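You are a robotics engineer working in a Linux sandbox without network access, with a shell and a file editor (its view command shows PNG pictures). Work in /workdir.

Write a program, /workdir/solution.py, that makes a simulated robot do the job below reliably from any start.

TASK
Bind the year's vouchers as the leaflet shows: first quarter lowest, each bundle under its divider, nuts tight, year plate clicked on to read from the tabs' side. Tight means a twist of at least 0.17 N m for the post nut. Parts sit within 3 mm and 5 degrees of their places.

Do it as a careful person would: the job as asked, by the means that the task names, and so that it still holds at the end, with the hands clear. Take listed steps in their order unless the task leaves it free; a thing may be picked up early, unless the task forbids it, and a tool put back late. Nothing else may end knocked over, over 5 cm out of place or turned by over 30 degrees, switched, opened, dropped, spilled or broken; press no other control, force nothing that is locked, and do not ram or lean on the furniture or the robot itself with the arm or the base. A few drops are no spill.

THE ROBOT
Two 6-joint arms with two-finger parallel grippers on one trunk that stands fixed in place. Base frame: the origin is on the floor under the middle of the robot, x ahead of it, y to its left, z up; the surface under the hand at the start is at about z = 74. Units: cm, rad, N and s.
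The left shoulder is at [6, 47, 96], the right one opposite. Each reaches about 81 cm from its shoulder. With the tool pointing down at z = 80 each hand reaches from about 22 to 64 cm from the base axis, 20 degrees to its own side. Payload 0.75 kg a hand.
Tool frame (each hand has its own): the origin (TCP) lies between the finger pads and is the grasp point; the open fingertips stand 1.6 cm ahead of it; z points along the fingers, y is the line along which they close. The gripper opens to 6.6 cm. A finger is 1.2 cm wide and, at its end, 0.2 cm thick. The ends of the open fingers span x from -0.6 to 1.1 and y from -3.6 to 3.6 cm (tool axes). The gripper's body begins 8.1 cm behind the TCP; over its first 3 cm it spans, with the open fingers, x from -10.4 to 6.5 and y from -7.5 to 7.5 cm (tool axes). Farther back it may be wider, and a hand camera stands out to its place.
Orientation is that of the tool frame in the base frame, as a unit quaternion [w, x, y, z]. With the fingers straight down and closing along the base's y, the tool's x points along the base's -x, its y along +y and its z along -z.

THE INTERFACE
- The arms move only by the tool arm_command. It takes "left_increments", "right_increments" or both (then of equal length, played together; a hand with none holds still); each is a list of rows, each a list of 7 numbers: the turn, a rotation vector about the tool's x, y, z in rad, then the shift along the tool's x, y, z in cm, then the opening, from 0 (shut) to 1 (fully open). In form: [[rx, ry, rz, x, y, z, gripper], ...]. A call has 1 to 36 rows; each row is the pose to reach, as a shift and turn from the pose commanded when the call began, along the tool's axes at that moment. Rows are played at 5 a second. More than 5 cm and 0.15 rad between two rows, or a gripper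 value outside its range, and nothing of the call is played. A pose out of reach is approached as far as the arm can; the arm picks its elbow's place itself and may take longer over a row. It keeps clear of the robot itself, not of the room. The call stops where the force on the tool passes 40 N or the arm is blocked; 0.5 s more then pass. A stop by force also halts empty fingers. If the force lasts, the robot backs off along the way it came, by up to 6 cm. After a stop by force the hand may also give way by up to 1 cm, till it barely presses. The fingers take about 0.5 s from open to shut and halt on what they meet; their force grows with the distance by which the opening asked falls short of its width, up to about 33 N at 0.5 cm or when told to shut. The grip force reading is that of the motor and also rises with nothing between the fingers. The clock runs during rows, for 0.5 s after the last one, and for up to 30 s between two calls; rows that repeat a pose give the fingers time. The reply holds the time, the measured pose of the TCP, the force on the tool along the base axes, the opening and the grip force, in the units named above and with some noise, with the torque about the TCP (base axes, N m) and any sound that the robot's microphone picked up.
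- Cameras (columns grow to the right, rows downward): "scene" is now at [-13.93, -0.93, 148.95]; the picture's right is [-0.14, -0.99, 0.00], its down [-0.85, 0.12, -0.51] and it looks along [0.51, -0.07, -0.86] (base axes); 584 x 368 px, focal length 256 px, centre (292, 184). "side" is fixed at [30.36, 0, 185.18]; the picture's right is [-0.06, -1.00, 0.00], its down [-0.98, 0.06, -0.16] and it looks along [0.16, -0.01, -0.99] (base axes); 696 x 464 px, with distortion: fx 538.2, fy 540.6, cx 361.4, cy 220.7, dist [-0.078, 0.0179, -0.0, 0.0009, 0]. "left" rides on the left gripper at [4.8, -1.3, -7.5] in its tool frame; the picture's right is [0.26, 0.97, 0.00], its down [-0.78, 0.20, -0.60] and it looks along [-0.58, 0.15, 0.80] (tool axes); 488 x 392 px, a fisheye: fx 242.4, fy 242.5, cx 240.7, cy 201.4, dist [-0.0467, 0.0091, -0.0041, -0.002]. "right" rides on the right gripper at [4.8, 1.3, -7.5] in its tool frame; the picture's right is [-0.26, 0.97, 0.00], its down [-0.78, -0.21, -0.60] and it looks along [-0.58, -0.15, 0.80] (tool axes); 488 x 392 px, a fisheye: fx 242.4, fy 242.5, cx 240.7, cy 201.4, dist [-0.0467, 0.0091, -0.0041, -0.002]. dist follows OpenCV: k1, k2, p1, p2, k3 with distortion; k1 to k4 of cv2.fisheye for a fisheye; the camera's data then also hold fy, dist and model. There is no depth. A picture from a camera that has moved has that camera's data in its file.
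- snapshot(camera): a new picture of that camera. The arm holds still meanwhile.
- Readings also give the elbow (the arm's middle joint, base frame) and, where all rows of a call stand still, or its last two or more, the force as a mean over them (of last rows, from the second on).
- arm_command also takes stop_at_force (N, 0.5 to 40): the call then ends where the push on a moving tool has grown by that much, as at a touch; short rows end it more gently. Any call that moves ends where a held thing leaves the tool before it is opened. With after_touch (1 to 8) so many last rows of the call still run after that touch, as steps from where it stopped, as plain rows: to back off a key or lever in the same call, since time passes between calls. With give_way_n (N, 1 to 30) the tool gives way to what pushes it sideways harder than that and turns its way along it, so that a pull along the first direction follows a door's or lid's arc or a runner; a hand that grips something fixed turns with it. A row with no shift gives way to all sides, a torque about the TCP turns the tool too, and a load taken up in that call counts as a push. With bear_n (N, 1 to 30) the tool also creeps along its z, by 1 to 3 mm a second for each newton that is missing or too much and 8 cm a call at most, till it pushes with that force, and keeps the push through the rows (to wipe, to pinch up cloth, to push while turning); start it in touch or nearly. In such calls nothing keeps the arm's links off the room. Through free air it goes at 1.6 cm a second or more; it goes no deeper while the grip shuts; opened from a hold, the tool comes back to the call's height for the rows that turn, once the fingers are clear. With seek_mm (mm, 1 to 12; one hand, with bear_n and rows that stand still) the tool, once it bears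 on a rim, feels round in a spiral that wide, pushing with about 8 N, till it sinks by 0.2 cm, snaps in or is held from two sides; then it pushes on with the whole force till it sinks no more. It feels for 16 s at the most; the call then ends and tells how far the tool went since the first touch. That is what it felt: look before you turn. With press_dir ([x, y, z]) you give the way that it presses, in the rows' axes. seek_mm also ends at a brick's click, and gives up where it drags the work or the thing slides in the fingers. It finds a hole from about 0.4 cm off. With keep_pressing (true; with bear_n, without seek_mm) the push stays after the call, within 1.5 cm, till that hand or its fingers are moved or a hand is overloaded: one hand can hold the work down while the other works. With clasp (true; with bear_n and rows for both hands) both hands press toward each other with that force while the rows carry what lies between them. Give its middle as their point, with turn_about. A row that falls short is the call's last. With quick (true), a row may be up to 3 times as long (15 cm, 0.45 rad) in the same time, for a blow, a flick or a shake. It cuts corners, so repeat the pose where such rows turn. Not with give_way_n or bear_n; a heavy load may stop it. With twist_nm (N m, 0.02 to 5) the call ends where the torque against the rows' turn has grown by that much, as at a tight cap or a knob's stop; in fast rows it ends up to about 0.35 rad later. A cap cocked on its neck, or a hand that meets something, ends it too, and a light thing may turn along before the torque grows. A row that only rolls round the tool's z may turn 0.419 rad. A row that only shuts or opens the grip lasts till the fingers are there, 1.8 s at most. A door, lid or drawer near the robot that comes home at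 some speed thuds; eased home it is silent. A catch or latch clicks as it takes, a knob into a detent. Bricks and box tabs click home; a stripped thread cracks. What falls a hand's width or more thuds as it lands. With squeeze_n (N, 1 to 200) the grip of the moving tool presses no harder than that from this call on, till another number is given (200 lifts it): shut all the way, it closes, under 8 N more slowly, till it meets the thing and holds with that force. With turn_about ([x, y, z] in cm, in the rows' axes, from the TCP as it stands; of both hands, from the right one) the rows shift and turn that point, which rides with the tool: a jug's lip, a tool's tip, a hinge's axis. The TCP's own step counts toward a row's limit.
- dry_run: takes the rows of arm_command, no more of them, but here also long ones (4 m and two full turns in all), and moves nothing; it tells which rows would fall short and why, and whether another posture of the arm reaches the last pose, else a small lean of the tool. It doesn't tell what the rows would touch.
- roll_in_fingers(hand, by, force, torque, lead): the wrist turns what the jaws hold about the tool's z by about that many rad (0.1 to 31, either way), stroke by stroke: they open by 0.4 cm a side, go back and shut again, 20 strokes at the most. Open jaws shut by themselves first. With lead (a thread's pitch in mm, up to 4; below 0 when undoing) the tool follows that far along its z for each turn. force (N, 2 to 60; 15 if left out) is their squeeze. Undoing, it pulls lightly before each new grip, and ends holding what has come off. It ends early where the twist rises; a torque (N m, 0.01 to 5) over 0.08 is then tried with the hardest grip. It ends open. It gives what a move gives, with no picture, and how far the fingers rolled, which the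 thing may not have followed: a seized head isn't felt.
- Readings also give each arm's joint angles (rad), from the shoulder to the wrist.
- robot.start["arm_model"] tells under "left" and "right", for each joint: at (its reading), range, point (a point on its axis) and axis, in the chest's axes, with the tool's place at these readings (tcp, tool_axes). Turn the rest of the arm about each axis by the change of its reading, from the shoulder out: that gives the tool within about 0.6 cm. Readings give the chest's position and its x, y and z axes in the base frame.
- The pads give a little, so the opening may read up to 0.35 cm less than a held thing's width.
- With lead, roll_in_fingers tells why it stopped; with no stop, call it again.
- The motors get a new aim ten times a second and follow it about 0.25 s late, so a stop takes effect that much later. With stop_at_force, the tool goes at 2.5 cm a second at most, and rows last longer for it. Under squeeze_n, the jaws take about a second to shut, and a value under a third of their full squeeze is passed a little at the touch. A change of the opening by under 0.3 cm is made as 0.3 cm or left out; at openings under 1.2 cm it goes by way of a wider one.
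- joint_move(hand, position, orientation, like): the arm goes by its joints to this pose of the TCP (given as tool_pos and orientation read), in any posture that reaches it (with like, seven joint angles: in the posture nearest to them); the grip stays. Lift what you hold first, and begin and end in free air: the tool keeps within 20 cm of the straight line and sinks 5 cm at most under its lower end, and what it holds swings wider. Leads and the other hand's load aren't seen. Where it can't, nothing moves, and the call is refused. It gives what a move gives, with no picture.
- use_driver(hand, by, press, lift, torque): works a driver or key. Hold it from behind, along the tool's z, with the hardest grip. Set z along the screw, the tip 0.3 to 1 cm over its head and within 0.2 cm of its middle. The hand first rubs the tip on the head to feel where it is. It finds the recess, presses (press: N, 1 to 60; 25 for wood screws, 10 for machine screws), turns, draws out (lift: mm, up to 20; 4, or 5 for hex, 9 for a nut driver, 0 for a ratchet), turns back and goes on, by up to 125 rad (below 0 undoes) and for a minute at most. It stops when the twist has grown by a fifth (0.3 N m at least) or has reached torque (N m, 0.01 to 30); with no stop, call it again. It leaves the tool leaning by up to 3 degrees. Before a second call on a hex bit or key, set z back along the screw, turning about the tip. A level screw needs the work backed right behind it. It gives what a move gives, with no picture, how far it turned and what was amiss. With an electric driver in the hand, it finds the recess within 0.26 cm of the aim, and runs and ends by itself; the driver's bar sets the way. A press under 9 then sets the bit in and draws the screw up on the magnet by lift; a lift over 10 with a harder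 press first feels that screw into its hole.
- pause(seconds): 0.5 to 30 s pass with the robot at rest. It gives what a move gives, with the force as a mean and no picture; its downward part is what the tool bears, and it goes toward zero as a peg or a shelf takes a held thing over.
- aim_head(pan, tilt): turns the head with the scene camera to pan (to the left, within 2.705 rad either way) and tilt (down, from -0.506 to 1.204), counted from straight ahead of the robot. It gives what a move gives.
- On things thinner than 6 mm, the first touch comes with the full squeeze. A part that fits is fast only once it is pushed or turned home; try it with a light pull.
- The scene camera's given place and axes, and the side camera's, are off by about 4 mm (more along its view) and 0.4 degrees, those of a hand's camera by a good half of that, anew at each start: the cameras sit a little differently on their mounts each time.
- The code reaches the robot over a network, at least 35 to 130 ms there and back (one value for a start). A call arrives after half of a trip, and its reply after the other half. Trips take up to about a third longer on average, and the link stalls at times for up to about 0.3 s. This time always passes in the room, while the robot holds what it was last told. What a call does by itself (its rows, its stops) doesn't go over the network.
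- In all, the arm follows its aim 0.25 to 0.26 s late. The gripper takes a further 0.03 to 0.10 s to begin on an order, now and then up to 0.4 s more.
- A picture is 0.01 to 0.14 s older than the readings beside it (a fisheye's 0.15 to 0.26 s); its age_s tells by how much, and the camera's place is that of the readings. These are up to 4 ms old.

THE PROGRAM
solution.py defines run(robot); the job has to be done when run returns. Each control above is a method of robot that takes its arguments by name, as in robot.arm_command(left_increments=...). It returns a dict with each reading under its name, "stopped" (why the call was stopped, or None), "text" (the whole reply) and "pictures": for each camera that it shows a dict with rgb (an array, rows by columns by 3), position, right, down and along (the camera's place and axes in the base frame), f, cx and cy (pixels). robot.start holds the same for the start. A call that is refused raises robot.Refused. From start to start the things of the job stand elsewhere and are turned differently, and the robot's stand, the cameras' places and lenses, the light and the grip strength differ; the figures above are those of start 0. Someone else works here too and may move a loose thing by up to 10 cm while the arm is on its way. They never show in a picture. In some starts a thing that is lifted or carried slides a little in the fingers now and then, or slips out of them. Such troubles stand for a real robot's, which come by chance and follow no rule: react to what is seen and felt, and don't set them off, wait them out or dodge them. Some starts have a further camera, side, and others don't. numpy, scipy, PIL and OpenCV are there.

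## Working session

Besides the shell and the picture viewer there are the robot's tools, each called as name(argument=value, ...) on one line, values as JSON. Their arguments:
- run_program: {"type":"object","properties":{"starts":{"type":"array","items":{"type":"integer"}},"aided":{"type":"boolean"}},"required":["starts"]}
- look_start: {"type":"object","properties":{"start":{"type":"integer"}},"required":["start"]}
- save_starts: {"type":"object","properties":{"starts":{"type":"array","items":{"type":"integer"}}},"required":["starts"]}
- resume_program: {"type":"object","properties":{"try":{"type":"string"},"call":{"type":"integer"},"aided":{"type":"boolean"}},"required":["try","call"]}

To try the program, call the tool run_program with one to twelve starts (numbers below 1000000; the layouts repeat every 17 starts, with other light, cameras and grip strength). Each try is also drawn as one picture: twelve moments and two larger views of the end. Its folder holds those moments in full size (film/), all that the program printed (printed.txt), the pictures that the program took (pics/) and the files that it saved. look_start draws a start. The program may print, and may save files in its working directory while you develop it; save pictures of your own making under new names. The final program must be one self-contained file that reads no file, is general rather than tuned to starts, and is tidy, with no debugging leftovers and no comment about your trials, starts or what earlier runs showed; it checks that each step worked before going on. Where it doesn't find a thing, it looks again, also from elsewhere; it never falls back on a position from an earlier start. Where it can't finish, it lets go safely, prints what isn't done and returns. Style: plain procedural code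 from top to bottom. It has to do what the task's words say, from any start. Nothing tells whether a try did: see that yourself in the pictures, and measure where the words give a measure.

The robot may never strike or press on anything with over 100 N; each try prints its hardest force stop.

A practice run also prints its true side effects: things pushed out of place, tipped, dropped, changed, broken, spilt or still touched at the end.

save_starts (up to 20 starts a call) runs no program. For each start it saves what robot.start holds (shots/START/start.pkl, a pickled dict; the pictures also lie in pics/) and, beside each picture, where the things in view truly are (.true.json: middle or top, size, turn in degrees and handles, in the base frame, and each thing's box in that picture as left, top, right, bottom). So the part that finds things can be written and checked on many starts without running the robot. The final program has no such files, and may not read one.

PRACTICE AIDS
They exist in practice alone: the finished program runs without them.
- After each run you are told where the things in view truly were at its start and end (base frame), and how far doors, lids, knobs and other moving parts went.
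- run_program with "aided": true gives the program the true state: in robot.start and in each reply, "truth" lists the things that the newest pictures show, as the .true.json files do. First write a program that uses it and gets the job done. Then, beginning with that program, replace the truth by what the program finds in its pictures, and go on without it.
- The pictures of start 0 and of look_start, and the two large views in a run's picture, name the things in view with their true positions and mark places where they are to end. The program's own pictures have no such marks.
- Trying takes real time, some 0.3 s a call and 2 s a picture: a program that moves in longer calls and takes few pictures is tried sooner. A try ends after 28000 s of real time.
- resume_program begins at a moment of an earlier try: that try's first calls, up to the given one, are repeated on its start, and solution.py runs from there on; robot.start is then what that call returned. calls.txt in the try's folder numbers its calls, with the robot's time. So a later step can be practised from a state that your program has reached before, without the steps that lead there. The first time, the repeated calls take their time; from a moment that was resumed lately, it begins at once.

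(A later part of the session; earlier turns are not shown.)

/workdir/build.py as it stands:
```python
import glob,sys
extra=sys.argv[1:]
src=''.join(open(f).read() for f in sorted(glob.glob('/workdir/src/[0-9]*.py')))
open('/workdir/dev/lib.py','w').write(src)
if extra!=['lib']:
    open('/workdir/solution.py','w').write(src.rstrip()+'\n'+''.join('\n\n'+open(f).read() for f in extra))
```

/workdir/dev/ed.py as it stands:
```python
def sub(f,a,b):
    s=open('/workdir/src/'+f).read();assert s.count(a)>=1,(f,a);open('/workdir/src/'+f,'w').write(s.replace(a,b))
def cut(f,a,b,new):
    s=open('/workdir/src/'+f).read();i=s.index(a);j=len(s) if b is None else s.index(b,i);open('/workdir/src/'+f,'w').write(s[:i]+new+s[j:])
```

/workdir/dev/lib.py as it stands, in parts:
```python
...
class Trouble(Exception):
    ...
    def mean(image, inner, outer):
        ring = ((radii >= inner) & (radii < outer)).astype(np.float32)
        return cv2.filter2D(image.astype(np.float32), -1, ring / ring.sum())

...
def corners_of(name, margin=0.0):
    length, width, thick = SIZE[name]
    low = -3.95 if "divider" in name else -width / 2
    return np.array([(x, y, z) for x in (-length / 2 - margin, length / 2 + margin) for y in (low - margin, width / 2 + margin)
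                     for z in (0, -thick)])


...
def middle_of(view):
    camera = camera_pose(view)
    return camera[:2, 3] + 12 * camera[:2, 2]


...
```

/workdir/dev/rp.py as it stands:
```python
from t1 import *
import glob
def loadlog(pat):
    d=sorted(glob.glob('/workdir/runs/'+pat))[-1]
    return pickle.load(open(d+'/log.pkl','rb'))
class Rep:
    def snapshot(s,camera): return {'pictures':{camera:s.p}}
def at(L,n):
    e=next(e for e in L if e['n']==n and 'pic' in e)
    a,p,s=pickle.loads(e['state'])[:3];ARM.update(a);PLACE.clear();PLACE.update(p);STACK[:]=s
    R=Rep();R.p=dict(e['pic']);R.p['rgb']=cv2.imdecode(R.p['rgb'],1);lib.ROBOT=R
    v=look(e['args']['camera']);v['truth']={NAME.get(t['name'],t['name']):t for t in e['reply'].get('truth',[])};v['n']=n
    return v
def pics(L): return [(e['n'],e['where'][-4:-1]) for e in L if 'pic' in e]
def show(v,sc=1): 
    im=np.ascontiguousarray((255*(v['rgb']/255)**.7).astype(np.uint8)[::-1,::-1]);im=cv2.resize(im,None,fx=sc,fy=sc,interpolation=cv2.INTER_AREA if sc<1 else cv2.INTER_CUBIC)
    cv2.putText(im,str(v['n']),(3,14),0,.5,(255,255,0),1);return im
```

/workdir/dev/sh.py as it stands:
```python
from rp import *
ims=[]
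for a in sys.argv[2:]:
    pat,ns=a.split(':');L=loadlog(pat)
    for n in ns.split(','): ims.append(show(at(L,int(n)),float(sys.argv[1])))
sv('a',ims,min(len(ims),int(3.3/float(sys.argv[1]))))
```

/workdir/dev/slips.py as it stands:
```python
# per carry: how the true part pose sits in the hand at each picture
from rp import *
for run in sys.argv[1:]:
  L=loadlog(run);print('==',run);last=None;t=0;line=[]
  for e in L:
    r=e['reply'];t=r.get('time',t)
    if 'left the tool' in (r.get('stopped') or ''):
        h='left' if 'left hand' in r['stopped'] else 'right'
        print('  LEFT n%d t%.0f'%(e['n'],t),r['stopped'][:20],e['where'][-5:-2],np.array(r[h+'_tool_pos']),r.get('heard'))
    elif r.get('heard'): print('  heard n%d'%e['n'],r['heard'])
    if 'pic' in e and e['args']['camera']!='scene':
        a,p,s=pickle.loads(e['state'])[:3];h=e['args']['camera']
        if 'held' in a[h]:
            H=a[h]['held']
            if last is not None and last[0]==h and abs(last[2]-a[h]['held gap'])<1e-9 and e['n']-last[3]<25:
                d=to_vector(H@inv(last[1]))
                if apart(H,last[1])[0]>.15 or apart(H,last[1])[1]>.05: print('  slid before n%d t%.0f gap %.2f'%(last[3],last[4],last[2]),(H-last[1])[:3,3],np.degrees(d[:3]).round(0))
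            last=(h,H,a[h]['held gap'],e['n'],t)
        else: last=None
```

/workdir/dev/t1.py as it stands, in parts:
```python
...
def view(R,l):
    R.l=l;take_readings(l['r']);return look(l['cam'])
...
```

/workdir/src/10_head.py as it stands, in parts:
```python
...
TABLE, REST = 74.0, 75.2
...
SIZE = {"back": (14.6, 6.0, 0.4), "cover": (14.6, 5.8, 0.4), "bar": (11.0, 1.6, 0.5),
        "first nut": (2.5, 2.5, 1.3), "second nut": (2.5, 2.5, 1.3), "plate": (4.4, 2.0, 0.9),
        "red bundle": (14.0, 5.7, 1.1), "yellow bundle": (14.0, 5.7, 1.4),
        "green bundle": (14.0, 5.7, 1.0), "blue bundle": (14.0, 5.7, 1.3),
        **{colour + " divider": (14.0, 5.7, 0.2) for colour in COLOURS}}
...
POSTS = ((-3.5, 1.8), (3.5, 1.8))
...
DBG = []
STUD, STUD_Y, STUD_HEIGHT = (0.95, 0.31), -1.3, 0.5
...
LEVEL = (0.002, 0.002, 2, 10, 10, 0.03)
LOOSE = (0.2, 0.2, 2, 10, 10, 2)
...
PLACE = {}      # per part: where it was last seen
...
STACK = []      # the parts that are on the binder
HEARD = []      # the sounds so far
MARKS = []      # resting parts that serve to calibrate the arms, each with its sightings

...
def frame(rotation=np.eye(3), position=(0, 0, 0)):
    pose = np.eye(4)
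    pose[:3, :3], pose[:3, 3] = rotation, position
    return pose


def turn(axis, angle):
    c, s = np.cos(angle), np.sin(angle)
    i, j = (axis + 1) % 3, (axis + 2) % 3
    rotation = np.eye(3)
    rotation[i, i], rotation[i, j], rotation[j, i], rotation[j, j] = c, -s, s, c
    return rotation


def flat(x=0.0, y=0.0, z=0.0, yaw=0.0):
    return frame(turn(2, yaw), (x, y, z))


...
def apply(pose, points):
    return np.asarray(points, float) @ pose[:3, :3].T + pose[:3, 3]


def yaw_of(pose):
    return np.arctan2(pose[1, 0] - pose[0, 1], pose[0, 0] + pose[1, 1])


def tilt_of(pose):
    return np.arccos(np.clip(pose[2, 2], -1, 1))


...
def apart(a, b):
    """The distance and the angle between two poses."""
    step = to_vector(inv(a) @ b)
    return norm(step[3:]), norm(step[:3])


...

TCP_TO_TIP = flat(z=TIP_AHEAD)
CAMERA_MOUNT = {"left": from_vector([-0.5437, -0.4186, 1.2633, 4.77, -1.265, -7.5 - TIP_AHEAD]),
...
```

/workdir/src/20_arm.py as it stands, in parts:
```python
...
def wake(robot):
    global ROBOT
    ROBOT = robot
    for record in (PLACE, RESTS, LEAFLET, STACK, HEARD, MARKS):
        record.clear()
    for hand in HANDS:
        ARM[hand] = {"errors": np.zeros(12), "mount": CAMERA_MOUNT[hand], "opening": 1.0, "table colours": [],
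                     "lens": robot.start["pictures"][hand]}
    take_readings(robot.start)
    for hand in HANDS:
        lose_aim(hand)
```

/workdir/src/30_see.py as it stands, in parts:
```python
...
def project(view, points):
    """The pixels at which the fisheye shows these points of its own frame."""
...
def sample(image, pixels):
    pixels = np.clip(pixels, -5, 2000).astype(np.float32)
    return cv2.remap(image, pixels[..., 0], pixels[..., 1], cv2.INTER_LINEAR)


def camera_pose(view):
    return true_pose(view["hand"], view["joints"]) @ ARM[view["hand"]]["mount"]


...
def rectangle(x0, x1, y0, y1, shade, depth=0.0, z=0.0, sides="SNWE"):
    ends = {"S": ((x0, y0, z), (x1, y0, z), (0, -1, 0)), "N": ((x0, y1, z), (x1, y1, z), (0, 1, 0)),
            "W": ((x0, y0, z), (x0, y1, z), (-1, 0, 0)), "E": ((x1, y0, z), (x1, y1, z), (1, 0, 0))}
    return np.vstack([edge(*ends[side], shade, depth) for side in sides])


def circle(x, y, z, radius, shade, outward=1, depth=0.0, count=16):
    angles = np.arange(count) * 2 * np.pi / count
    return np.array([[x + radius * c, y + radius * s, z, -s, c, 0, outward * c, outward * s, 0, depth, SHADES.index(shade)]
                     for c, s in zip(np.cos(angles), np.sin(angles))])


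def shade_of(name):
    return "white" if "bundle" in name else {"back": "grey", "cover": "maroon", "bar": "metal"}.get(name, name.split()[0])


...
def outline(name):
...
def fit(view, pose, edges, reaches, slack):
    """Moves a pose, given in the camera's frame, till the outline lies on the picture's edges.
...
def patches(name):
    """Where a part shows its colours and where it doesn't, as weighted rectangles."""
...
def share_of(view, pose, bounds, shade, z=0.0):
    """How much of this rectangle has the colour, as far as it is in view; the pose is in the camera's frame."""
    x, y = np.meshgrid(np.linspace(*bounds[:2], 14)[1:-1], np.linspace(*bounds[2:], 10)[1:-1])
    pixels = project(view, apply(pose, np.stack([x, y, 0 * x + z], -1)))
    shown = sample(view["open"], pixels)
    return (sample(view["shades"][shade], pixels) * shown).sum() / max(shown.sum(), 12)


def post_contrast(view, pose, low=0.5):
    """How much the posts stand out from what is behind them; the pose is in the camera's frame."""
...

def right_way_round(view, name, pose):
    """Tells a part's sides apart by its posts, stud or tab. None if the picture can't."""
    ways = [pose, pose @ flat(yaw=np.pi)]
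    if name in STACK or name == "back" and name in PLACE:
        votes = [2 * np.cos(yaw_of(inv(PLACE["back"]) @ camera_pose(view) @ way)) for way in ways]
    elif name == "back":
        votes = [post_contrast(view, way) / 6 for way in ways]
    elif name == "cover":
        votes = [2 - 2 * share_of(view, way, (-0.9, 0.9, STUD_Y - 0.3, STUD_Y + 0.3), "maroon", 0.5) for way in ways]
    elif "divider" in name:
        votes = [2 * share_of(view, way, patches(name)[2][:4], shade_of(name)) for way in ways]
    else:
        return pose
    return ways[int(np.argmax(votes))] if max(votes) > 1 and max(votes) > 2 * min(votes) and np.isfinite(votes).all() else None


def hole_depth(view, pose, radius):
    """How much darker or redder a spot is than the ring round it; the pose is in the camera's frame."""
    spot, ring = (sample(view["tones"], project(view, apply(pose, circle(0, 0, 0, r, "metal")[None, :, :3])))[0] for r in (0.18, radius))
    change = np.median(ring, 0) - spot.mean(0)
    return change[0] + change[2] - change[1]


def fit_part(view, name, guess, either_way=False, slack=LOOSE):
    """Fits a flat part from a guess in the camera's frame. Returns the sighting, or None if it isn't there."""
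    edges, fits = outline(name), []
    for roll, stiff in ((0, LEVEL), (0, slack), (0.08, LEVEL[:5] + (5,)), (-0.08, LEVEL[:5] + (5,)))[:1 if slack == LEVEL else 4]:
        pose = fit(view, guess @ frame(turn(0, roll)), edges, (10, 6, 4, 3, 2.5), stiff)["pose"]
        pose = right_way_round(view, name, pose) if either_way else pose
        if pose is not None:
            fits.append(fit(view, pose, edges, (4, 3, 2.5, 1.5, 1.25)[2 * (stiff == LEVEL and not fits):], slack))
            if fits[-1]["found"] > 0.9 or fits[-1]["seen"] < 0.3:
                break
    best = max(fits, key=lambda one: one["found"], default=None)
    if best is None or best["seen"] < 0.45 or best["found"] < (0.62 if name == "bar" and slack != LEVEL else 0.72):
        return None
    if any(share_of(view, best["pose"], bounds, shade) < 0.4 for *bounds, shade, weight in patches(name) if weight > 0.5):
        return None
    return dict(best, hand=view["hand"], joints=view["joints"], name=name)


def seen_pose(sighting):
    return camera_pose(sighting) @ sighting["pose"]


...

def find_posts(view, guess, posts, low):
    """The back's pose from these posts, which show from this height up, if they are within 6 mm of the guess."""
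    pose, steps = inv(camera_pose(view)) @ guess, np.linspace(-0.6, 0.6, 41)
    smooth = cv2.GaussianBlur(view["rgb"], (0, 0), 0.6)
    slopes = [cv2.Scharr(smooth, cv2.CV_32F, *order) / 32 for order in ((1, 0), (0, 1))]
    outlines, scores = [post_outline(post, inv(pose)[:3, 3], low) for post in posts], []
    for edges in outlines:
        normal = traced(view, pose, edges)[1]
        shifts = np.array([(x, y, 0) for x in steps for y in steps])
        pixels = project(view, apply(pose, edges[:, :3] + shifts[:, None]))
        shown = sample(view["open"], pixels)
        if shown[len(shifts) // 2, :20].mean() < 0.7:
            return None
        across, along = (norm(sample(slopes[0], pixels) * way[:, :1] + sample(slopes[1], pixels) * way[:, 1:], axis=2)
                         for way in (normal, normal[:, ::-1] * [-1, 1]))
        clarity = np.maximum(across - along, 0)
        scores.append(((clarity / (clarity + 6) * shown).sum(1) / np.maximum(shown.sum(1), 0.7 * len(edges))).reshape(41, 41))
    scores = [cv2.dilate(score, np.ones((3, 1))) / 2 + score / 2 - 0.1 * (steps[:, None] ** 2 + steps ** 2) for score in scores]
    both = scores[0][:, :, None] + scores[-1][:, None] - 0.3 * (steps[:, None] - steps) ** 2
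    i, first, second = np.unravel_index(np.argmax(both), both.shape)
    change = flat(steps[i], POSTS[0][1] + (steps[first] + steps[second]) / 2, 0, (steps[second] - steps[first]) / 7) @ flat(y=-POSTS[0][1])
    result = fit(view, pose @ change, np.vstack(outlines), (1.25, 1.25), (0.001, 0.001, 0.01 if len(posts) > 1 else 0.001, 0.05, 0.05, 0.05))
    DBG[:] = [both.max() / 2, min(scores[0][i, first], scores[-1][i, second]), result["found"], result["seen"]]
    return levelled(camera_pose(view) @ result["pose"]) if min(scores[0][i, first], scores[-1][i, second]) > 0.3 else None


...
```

```bash
cd /workdir/dev; cat r2.py; cat t1.py | head -60; ls ../shots | tr '\n' ' '
```

```text
from r1 import *
for s in range(17):
    setup(s);t0=time.time()
    RESTS[:]=[r for r in RESTS if apart(levelled(r,0),levelled(PLACE['bar'],0))[0]>1]
    pl=binder_places();goal=pl[0][0];out=[]
    def d(x): return '%s l%.2f o%.1f'%(x[0][0],np.arccos(-x[1][2,2]),x[1][0,3])
    for n in ['back']+LAYERS+list(NUTS)+['plate']:
        suits=(lambda h,g:can_place(h,g,goal)) if n=='back' else (lambda h,g:can_mount(n,h,g))
        for k in range(4):
            o=pickups(n,PLACE[n]);o2=[x for x in o if suits(*x[:2])]
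            if o2:
                if np.arccos(-o2[0][1][2,2])>.46: out.append(n+':'+d(o2[0]))
                break
            st=next(((x,g) for x in o[:3] if (g:=staging_place(n,x[0],x[1],suits)) is not None),None)
            if st: out.append(n+':stage '+d(st[0])+'>%.0f,%.0f'%tuple(st[1][:2,3]));PLACE[n]=st[1];continue
            dr=drags(n,suits)
            if not dr: out.append(n+':STUCK');break
            out.append(n+':drag %s %.1f'%(dr[0][0][0],norm(dr[0][3][:2,3])));PLACE[n]=dr[0][3]@PLACE[n]
        else: out.append(n+':LOOP')
        if n=='back': PLACE[n]=goal
        else: STACK.append(n)
    print(s,goal[:2,3],round(yaw_of(goal),2),pl[0][1],'%.0fs|'%(time.time()-t0),' | '.join(out).replace(' bundle','B').replace(' divider','D'))
import lib,pickle,time,sys
from lib import *
from vis import sv
np.set_printoptions(precision=2,suppress=True,linewidth=220)
NAME={'binder back':'back','binder cover':'cover','clamp bar':'bar','post nut':'first nut','year plate':'plate',**{c+' voucher bundle':c+' bundle' for c in COLOURS},**{o+' quarter divider':c+' divider' for o,c in zip(('first','second','third','fourth'),COLOURS)}}
def tp(t):
    n=NAME[t['name']];T=flat(*t['centre'][:2],t['foot_top_z'][0]+SIZE[n][2],np.radians(t['yaw']))
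    return T@flat(0,.55) if 'divider' in n else T
class Fake:
    def __init__(s,L): s.start=L[0]['r']
    def snapshot(s,camera): return {'pictures':{camera:s.l['pic']}}
def view(R,l):
    R.l=l;take_readings(l['r']);return look(l['cam'])
def load(s):
    L=[l for l in pickle.load(open(f'/workdir/runs/006_start{s}/log.pkl','rb')) if l['kind']=='pic']
    R=Fake(L);wake(R);return R,L
FL=['back']+LAYERS
if __name__=='__main__':
  for s in (0,18,36,54,72,90):
    R,L=load(s);t0=time.time()
    TR={NAME[t['name']]:tp(t) for l in L for t in l['truth'] if t['name'] in NAME}
    for h in HANDS:
        V=[view(R,l) for l in L if l['cam']==h and l['tag']=='survey']
        find_mount(V)
        for v in V:
            S=search(v,FL)
            for n,x in S.items(): add_sighting(x,6,resting_height(n))
            calibrate(4)
    calibrate(6)
    print(s,round(time.time()-t0,1),[(m['name'][:7],len(m['sightings']),round(float(apart(m['pose'],TR[m['name']])[0]),1),int(57*apart(m['pose'],TR[m['name']])[1])) for m in MARKS],set(FL)-{m['name'] for m in MARKS})
    print('  ',[(ARM[h]['mount']-CAMERA_MOUNT[h])[:3,3]*10 for h in HANDS],ARM['left']['errors'][:6]*57.3,ARM['right']['errors'][:6]*57.3)
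  ims=[]
  for l in [l for l in L if l['tag']=='grip'][1::3]:
    v=view(R,l);im=(255*(v['rgb']/255)**.6);im[...,2]+=60*(1-v['open']);ims.append(im.clip(0,255).astype(np.uint8)[::-1,::-1])
  sv('a',ims)
0 1 10 11 12 13 14 15 16 2 3 4 5 6 7 8 9 
```

```bash
cd /workdir/dev; python3 slips.py '012_start2' '013_start16' '013_start2' '014_start16' '014_start2' '027_start22' '027_start34' '027_start13' 2>&1 | cut -c1-190; cat r1.py; time python3 r2.py 2>&1 | cut -c1-330
```

```text
== 012_start2
Traceback (most recent call last):
  File "/workdir/dev/slips.py", line 18, in <module>
    last=(h,H,a[h]['held gap'],e['n'],t)
              ~~~~^^^^^^^^^^^^
KeyError: 'held gap'
from layouts import *
LF=[(75,0),(76,2),(78,6),(75,-14),(74,-5),(77,-4),(77,6),(77,-1),(78,3),(76,-14),(71,4),(80,-7),(76,22),(75,-22),(76,3),(78,10),(75,-10)]
def setup(s):
    LEAFLET[:]=LF[s]
    for h in HANDS: ARM[h]={"errors":np.zeros(12),"mount":CAMERA_MOUNT[h],"opening":1.0}
    PLACE.clear();RESTS.clear();STACK.clear();k=0
    for t in LAY[s]:
        n=NAME.get(t['name'],t['name'])
        if n=='first nut': n=NUTS[k];k+=1
        if n in SIZE: PLACE[n]=flat(*t['centre'][:2],resting_height(n),np.radians(t['yaw']))
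    RESTS.extend(at_height(PLACE[name], REST) for name in PLACE if resting_height(name) - SIZE[name][2] > TABLE + 0.5)
if __name__=='__main__':
  for s in range(17):
    setup(s)
    pl=binder_places();goal=pl[0][0]
    out=[]
    for n in ['back']+LAYERS+list(NUTS)+['plate']:
        if n not in PLACE: out.append(n+':MISSING');continue
        o=pickups(n,PLACE[n])
        g=goal if n=='back' else goal@flat(z=3)
        o2=[x for x in o if can_place(x[0],x[1],g,CLEAR)]
        def d(x): return '%s l%.2f o%.1f'%(x[0][0],np.arccos(-x[1][2,2]),x[1][0,3])
        if not o: out.append(n+':NONE(%.0f,%.0f,%.0f)'%(*PLACE[n][:2,3],np.degrees(yaw_of(PLACE[n]))))
        elif not o2: out.append(n+':regrasp '+d(o[0]))
        elif np.arccos(-o2[0][1][2,2])>.01 or abs(o2[0][1][0,3])>2.5: out.append(n+':'+d(o2[0]))
    print(s,goal[:2,3],round(yaw_of(goal),2),pl[0][1],'|',' | '.join(out))
0 [26.5  4.5] 1.82 [] 5s| yellowB:drag r 10.5 | yellowD:stage l l0.60 o0.8>43,16
1 [28.   4.5] 1.57 [] 5s| greenB:drag r 13.5 | plate:stage l l0.45 o-0.4>47,12
2 [28.  -1.5] 1.57 [] 3s| greenB:r l0.60 o-0.7 | blueB:l l0.60 o0.7 | first nut:stage r l0.45 o-0.4>56,-27
3 [29.5 -1.5] 1.57 [] 4s| yellowD:stage l l0.60 o5.6>46,15 | first nut:stage r l0.15 o0.4>53,-21 | second nut:stage r l0.60 o0.2>53,-21 | plate:stage r l0.45 o-0.4>56,-27
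4 [26.5 -1.5] 1.57 [] 4s| greenB:drag l 9.0 | first nut:stage l l0.72 o0.2>47,12 | second nut:stage r l0.45 o0.4>56,-27
5 [29.5 -1.5] 1.57 [] 5s| blueB:drag r 12.0 | first nut:stage r l0.15 o0.3>53,-21 | second nut:stage r l0.45 o-0.0>56,-27 | plate:drag r 15.0
6 [28.  3.] 1.57 [] 3s| greenB:l l0.60 o1.7 | first nut:stage r l0.45 o0.1>44,-9 | plate:stage r l0.60 o-0.0>56,-27
7 [35.5  0. ] 1.82 [] 3s| plate:stage r l0.60 o0.3>50,-15
8 [26.5 -1.5] 1.57 [] 5s| yellowB:drag r 7.5
9 [28.  -1.5] 1.57 [] 3s| yellowD:stage l l0.60 o5.6>46,14 | first nut:stage r l0.72 o-0.3>56,-39
10 [29.5  1.5] 1.57 [] 4s| greenB:stage r l0.60 o-0.3>56,-27 | blueB:drag l 7.5
11 [29.5 -1.5] 1.57 [] 5s| greenB:drag l 3.0 | greenB:l l0.60 o-0.3 | first nut:stage r l0.15 o-0.0>56,-39
12 [26.5  4.5] 1.57 [] 5s| greenB:drag l 13.5 | first nut:stage r l0.30 o0.3>56,-30 | plate:stage r l0.60 o-0.3>53,-21
13 [28.  -1.5] 1.57 [] 5s| yellowB:drag r 15.0 | plate:drag r 9.0
14 [29.5 -1.5] 1.57 [] 3s| yellowB:stage r l0.60 o0.7>50,-18 | greenB:stage r l0.72 o-3.2>47,-12
15 [26.5  4.5] 1.57 [] 4s| yellowB:stage r l0.72 o-1.7>56,-27 | greenB:drag l 12.0 | plate:stage r l0.45 o-0.0>56,-27
16 [26.5 -1.5] 1.57 [] 4s| greenB:drag r 10.5 | blueB:stage r l0.72 o0.7>47,-12
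real	1m8.352s
user	1m8.456s
sys	0m0.041s
```

View /workdir/start0/pics/000_side.png

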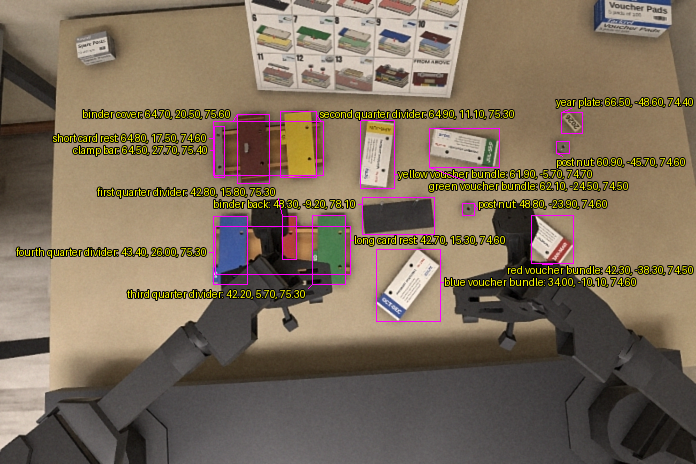

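```bash
cd /workdir/dev; grep -h "shot" ../runs/029_start{3,6,9}/notes.txt | cut -c1-120 | head -60; python3 sh.py 0.8 029_start3:78,134,162,186 029_start6:99,162,189,218 029_start9:87,159,163 014_start2:121
```

```text
[78] shot red bundle [([33.6, -1.9, 74.9], 86.0, 173)] [([29.5, -1.9, 78.1], 90.0, 0)]
[82] shot red bundle [([33.6, -1.9, 74.9], 86.0, 173)] [([29.5, -1.9, 78.1], 90.0, 0)]
[134] shot blue divider [([30.0, -1.9, 79.6], 94.0, 56)] [([29.7, -1.8, 78.1], 90.0, 0)]
[138] shot blue divider [([30.0, -1.9, 79.6], 94.0, 56)] [([29.7, -1.8, 78.1], 90.0, 0)]
[162] shot blue bundle [([38.0, -0.9, 75.8], 95.0, 22)] [([29.7, -1.8, 78.1], 90.0, 0)]
[166] shot blue bundle [([38.0, -0.9, 75.8], 95.0, 22)] [([29.7, -1.8, 78.1], 90.0, 0)]
[186] shot cover [([32.8, -3.2, 77.7], 94.0, 21)] [([29.7, -1.8, 78.1], 90.0, 0)]
[190] shot cover [([32.8, -3.2, 77.7], 94.0, 21)] [([29.7, -1.8, 78.1], 90.0, 0)]
[210] shot first nut [([59.5, -15.5, 75.3], 124.0, 90), ([66.9, -14.1, 74.6], -14.0, 0)] [([29.7, -1.8, 78.1], 90.0, 0)]
[99] shot red bundle [([31.4, 2.3, 75.0], 89.0, 172)] [([27.9, 3.2, 78.1], 90.0, 0)]
[103] shot red bundle [([31.4, 2.3, 75.0], 89.0, 172)] [([27.9, 3.2, 78.1], 90.0, 0)]
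[162] shot blue divider [([30.3, 2.9, 77.3], 84.0, 6)] [([28.0, 3.2, 78.1], 90.0, 0)]
[166] shot blue divider [([30.3, 2.9, 77.3], 84.0, 6)] [([28.0, 3.2, 78.1], 90.0, 0)]
[189] shot blue bundle [([30.2, 3.1, 77.8], 88.0, 0)] [([28.0, 3.2, 78.1], 90.0, 0)]
[193] shot blue bundle [([30.2, 3.1, 77.8], 88.0, 0)] [([28.0, 3.2, 78.1], 90.0, 0)]
[218] shot cover [([29.6, 2.8, 78.9], 90.0, 0)] [([28.0, 3.2, 78.1], 90.0, 0)]
[222] shot cover [([29.6, 2.8, 78.9], 90.0, 0)] [([28.0, 3.2, 78.1], 90.0, 0)]
[312] shot second nut [([51.6, -2.0, 74.6], -28.0, 0), ([60.9, -31.3, 74.6], 93.0, 0)] [([28.0, 3.2, 78.1], 90.0, 0)]
[87] shot red bundle [([31.8, -1.1, 74.9], 88.0, 173)] [([27.9, -1.5, 78.1], 90.0, 0)]
[91] shot red bundle [([31.8, -1.1, 74.9], 88.0, 173)] [([27.9, -1.5, 78.1], 90.0, 0)]
[159] shot blue divider [([28.2, -1.6, 80.2], 90.0, 30)] [([27.9, -1.5, 78.1], 90.0, 0)]
[163] shot blue divider [([28.2, -1.6, 80.2], 90.0, 30)] [([27.9, -1.5, 78.1], 90.0, 0)]
[188] shot blue bundle [([34.3, -1.8, 76.2], 95.0, 0)] [([27.9, -1.5, 78.1], 90.0, 0)]
[192] shot blue bundle [([34.3, -1.8, 76.2], 95.0, 0)] [([27.9, -1.5, 78.1], 90.0, 0)]
[239] shot first nut [([77.1, -45.7, 74.6], 158.0, 0), ([51.2, -33.5, 74.6], -143.0, 0)] [([27.9, -1.5, 78.1], 90.0, 0)]
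[274] shot plate [([62.0, -56.5, 74.4], -126.0, 0)] [([27.9, -1.5, 78.1], 90.0, 0)]
```

View /workdir/pics/a.png

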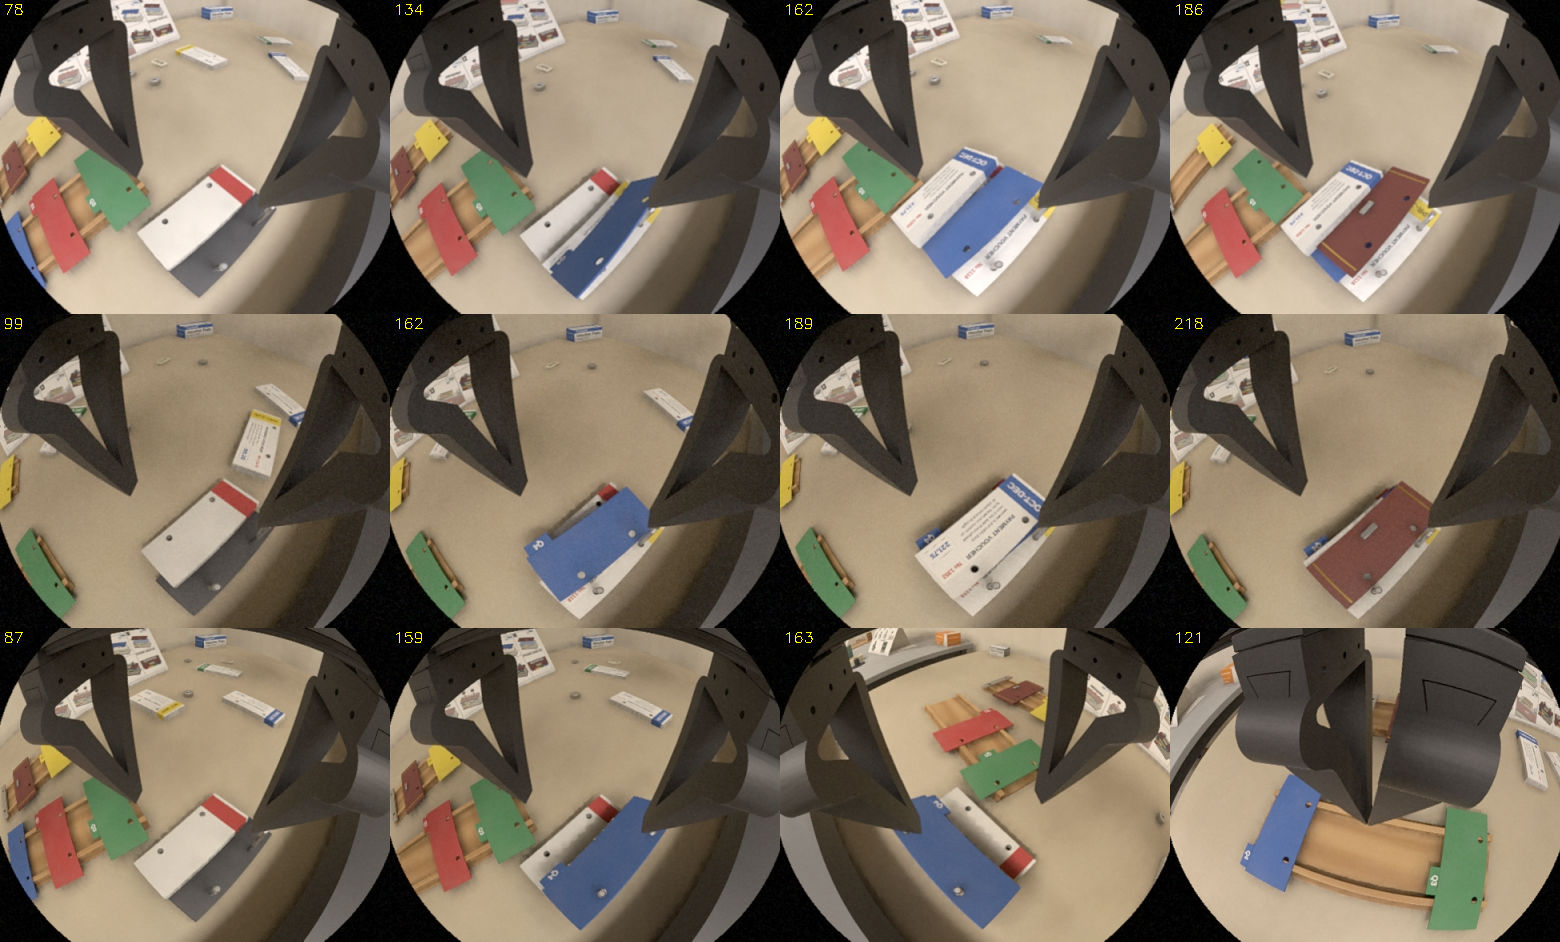

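```bash
cd /workdir/dev; cat > e1.py <<'EOF'
from ed import *
sub('10_head.py','''HEARD = []      # the sounds so far
''','''STRAYS = set()  # the parts that may have fallen, and so may lie any way
FLIPPED = set() # the parts that lie upside down; their frames are then on their undersides
HEARD = []      # the sounds so far
''')
sub('10_head.py','TCP_TO_TIP = ','MIRROR = np.diag([1.0, -1.0, 1.0, 1.0])\nTCP_TO_TIP = ')
sub('20_arm.py','STACK, HEARD, MARKS)','STACK, STRAYS, FLIPPED, HEARD, MARKS)')
cut('30_see.py','def right_way_round','def hole_depth','''def right_way_round(view, name, pose):
    """Tells a part's sides apart by its posts, stud, tab or holes. None if the picture can't.

    For a part that lies upside down the pose is a mirrored one.
    """
    pose = pose if np.linalg.det(pose) > 0 else pose @ MIRROR
    ways = [pose, pose @ flat(yaw=np.pi), pose @ MIRROR, pose @ flat(yaw=np.pi) @ MIRROR][:4 if name in STRAYS else 2]
    if name in STACK or name == "back" and name in PLACE:
        votes = [2 * np.cos(yaw_of(inv(PLACE["back"]) @ camera_pose(view) @ way)) for way in ways[:2]]
    elif name == "back":
        votes = [post_contrast(view, way) / 6 for way in ways[:2]]
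    elif name == "cover":
        votes = [2 - 2 * share_of(view, way, (-0.9, 0.9, STUD_Y - 0.3, STUD_Y + 0.3), "maroon", 0.5) for way in ways[:2]]
        votes += [2 - 2 * max(votes)] * (name in STRAYS)
    elif "divider" in name:
        votes = [2 * share_of(view, way, patches(name)[2][:4], shade_of(name)) for way in ways]
    elif "bundle" in name and name in STRAYS:
        ways = ways[::2]
        votes = [4 * max(hole_depth(view, way @ flat(*hole), 0.65) for hole in POSTS) for way in ways]
    else:
        return pose
    DBG[:] = votes
    return ways[int(np.argmax(votes))] if max(votes) > max(1, 2 * sorted(votes)[-2]) and np.isfinite(votes).all() else None


''')
cut('30_see.py','def hole_depth','def seen_pose','''def hole_depth(view, pose, radius):
    """How much darker or redder a spot is than the ring round it; the pose is in the camera's frame."""
    spot, ring = (project(view, apply(pose, circle(0, 0, 0, r, "metal")[None, :, :3])) for r in (0.18, radius))
    change = np.median(sample(view["tones"], ring)[0], 0) - sample(view["tones"], spot)[0].mean(0)
    return (change[0] + change[2] - change[1]) * (sample(view["open"], spot).min() > 0.5)


def fit_part(view, name, guess, either_way=False, slack=LOOSE):
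    """Fits a flat part from a guess in the camera's frame. Returns the sighting, or None if it isn't there."""
    edges, fits, guess = outline(name), [], guess @ MIRROR if name in FLIPPED else guess
    for roll, stiff in ((0, LEVEL), (0, slack), (0.08, LEVEL[:5] + (5,)), (-0.08, LEVEL[:5] + (5,)))[:1 if slack == LEVEL else 4]:
        pose = fit(view, guess @ frame(turn(0, roll)), edges, (10, 6, 4, 3, 2.5), stiff)["pose"]
        pose = right_way_round(view, name, pose) if either_way else pose
        if pose is not None:
            fits.append(fit(view, pose, edges, (4, 3, 2.5, 1.5, 1.25)[2 * (stiff == LEVEL and not fits):], slack))
            if fits[-1]["found"] > 0.9 or fits[-1]["seen"] < 0.3:
                break
    best = max(fits, key=lambda one: one["found"], default=None)
    if best is None or best["seen"] < 0.45 or best["found"] < (0.62 if name == "bar" and slack != LEVEL else 0.72):
        return None
    if any(share_of(view, best["pose"], bounds, shade) < 0.4 for *bounds, shade, weight in patches(name) if weight > 0.5):
        return None
    flipped = np.linalg.det(best["pose"]) < 0
    return dict(best, pose=best["pose"] @ MIRROR if flipped else best["pose"], flipped=flipped,
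                hand=view["hand"], joints=view["joints"], name=name)


''')
sub('30_see.py','def find_posts(','''def tumbled_places(view, name, centre, half):
    """The poses, level or not, in which a part's colours best match the picture: random ones, bettered step by step."""
    (x, y, _), thick, random = np.array(SIZE[name]) / 2, SIZE[name][2], np.random.default_rng(0)
    colours = [view["shades"][shade] for *_, shade, weight in patches(name) if weight > 0.5]
    inside = np.array([(u, v, 0) for u in np.linspace(0.4 - x, x - 0.4, 11) for v in np.linspace(0.3 - y, y - 0.3, 4)])
    band = inside[:, 0] < -4.3
    ring = rectangle(-x - 0.4, x + 0.4, -y - 0.4, y + 0.4, "metal")[::4, :3]
    ring = np.vstack([ring, ring - (0, 0, thick)])
    image = np.dstack([colours[0], colours[-1], sum(colours)]) * view["open"][..., None] + 0.3 * (1 - view["open"][..., None])
    camera = inv(camera_pose(view))

    def rate(states):
        rotations = Rotation.from_euler("ZYX", np.clip(states[:, 3:], (-99, -1.1, -1.5), (99, 1.1, 1.5))).as_matrix()
        places = np.c_[states[:, :2], TABLE + np.clip(np.abs(states[:, 2]), 0, 8) + np.abs(rotations[:, 2]) @ (x, y, thick)]
        points = np.vstack([inside, ring]) @ (camera[:3, :3] @ rotations).transpose(0, 2, 1) + apply(camera, places)[:, None]
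        shares = sample(image, project(view, points))
        within, around = shares[:, :len(inside)], shares[:, len(inside):, 2].reshape(len(states), 2, -1).min(1)
        return np.where(band, within[..., 1], within[..., 0]) @ ((1 + band) / (1 + band).sum()) - 0.8 * around.mean(1), rotations, places

    states = np.c_[centre + random.uniform(-half, half, (12000, 2)), random.normal(0, (2.5, 9, 0.15, 0.5), (12000, 4))]
    states = states[np.argsort(-rate(states)[0])[:30]]
    for spread in np.geomspace(1, 0.08, 16):
        trials = states[:, None] + spread * random.normal(0, (1.2, 1.2, 1.5, 0.2, 0.15, 0.35), (30, 50, 6)) * (np.arange(50) > 0)[:, None]
        states = trials[np.arange(30), rate(trials.reshape(-1, 6))[0].reshape(30, 50).argmax(1)]
    poses = []
    for score, rotation, place in sorted(zip(*rate(states)), key=lambda one: -one[0]):
        if score > 0.4 and all(apart(frame(rotation, place), other)[0] + 5 * apart(frame(rotation, place), other)[1] > 1.5 for other in poses):
            poses.append(frame(rotation, place))
    return poses[:5]


def hunt(view, name, centre, half):
    """The sighting of a flat part that has fallen, or None."""
    sightings = [fit_part(view, name, inv(camera_pose(view)) @ guess, True) for guess in tumbled_places(view, name, centre, half)]
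    sightings = [one for one in sightings if one and apply(seen_pose(one), corners_of(name))[:, 2].min() > TABLE - 1]
    return max(sightings, key=lambda one: one["found"] * one["seen"] ** 0.3, default=None)


def find_posts(''')
EOF
python3 e1.py; cd ..; python3 build.py lib; cd dev; cat > u1.py <<'EOF'
from rp import *
C=[('029_start3',[(78,'red bundle'),(82,'red bundle'),(134,'blue divider'),(138,'blue divider'),(162,'blue bundle'),(166,'blue bundle'),(186,'cover'),(190,'cover')]),
('029_start6',[(99,'red bundle'),(103,'red bundle'),(162,'blue divider'),(166,'blue divider'),(189,'blue bundle'),(193,'blue bundle'),(218,'cover'),(222,'cover')]),
('029_start9',[(87,'red bundle'),(91,'red bundle'),(159,'blue divider'),(163,'blue divider'),(188,'blue bundle'),(192,'blue bundle')])]
ims=[]
for pat,l in C:
    L=loadlog(pat)
    for n,name in l:
        v=at(L,n);STRAYS.clear();STRAYS.add(name);t0=time.time();s=hunt(v,name,middle_of(v),18);dt=time.time()-t0
        t=v['truth'][name];P=tumbled_places(v,name,middle_of(v),18)
        f=lambda T:np.r_[apply(T,(0,0,-SIZE[name][2]/2)),np.degrees([yaw_of(T),tilt_of(T)])].round(1)
        print(pat[4:],n,name,t['centre'],t['yaw'],t['tilt'],'|',s and (f(seen_pose(s)),bool(s['flipped']),round(float(s['found']),2),round(float(s['seen']),2)),np.array(DBG),'' if s else [f(p) for p in P[:2]],'%.1fs'%dt)
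EOF
python3 u1.py
```

```text
start3 78 red bundle [33.6, -1.9, 74.9] 86.0 173 | (array([33.4, -1.5, 75.1, 86.7,  6.3]), True, 1.0, 0.74) [0.06 2.39]  0.5s
start3 82 red bundle [33.6, -1.9, 74.9] 86.0 173 | (array([33.6, -1.7, 74.8, 87.1,  7.5]), True, 0.89, 0.74) [0.01 2.09]  0.5s
start3 134 blue divider [30.0, -1.9, 79.6] 94.0 56 | (array([29.7, -1.6, 80. , 96.6, 57. ]), False, 0.9, 0.81) [0.   0.86 0.   0.04]  0.5s
start3 138 blue divider [30.0, -1.9, 79.6] 94.0 56 | (array([29.7, -1.7, 80. , 96.5, 56.9]), False, 0.91, 0.71) [1.25 0.49 0.   0.  ]  0.5s
start3 162 blue bundle [38.0, -0.9, 75.8] 95.0 22 | (array([37.9, -0.5, 75.9, 94.9, 22.7]), False, 1.0, 1.0) [ 0.09 -0.05]  0.5s
start3 166 blue bundle [38.0, -0.9, 75.8] 95.0 22 | (array([38. , -0.7, 75.8, 95.6, 21.5]), False, 0.94, 1.0) [-0.06  0.02]  0.5s
start3 186 cover [32.8, -3.2, 77.7] 94.0 21 | (array([32.7, -2.8, 77.4, 94.2, 21.9]), False, 0.96, 0.97) [ 0.  2. -2.]  0.4s
start3 190 cover [32.8, -3.2, 77.7] 94.0 21 | (array([32.8, -2.9, 77.3, 94.3, 21.4]), False, 0.94, 0.97) [ 2.  0. -2.]  0.4s
start6 99 red bundle [31.4, 2.3, 75.0] 89.0 172 | (array([31.5,  2.2, 75. , 89. ,  8.4]), True, 1.0, 0.74) [0.04 4.14]  0.4s
start6 103 red bundle [31.4, 2.3, 75.0] 89.0 172 | (array([31.5,  2.1, 75.1, 89.2,  9.2]), True, 0.97, 0.75) [ 0.12 -0.02]  0.4s
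start6 162 blue divider [30.3, 2.9, 77.3] 84.0 6 | (array([30. ,  2.8, 77.1, 83.5,  5.9]), False, 0.99, 0.92) [0.   1.41 0.   0.5 ]  0.4s
start6 166 blue divider [30.3, 2.9, 77.3] 84.0 6 | (array([29.9,  2.7, 77.3, 83.5,  7.7]), False, 0.96, 0.92) [0.   1.39 0.01 0.01]  0.4s
start6 189 blue bundle [30.2, 3.1, 77.8] 88.0 0 | (array([30.5,  3. , 77.8, 88. ,  0.7]), False, 0.99, 0.92) [-0.    0.17]  0.5s
start6 193 blue bundle [30.2, 3.1, 77.8] 88.0 0 | (array([30.4,  2.9, 77.9, 88. ,  1.9]), False, 0.97, 0.91) [-0.03 -0.02]  0.5s
start6 218 cover [29.6, 2.8, 78.9] 90.0 0 | (array([29.9,  2.7, 78.6, 90. ,  0.7]), False, 0.92, 0.91) [ 2.    0.   -1.99]  0.5s
start6 222 cover [29.6, 2.8, 78.9] 90.0 0 | (array([29.8,  2.6, 78.7, 89.9,  1. ]), False, 0.92, 0.89) [0.42 0.01 1.15]  0.5s
start9 87 red bundle [31.8, -1.1, 74.9] 88.0 173 | (array([31.9, -1. , 75.2, 88. ,  7.3]), True, 0.99, 0.74) [0.06 3.46]  0.4s
start9 91 red bundle [31.8, -1.1, 74.9] 88.0 173 | (array([31.9, -1.2, 74.9, 88.1,  7.1]), True, 1.0, 0.74) [0.05 3.03]  0.4s
start9 159 blue divider [28.2, -1.6, 80.2] 90.0 30 | (array([27.9, -1.5, 80.7, 89.9, 30.8]), False, 0.93, 0.76) [0.   1.38 0.   0.03]  0.4s
start9 163 blue divider [28.2, -1.6, 80.2] 90.0 30 | (array([27.8, -1.7, 80.5, 90.2, 30.3]), False, 0.96, 0.75) [1.43 0.03 0.   0.  ]  0.4s
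start9 188 blue bundle [34.3, -1.8, 76.2] 95.0 0 | (array([34.4, -1.7, 76.4, 94.8,  0.8]), False, 0.94, 0.91) [-0.15  0.07]  0.5s
start9 192 blue bundle [34.3, -1.8, 76.2] 95.0 0 | (array([34.5, -1.9, 76.2, 95.1,  0.2]), False, 0.99, 0.99) [ 0.08 -0.04]  0.6s
```

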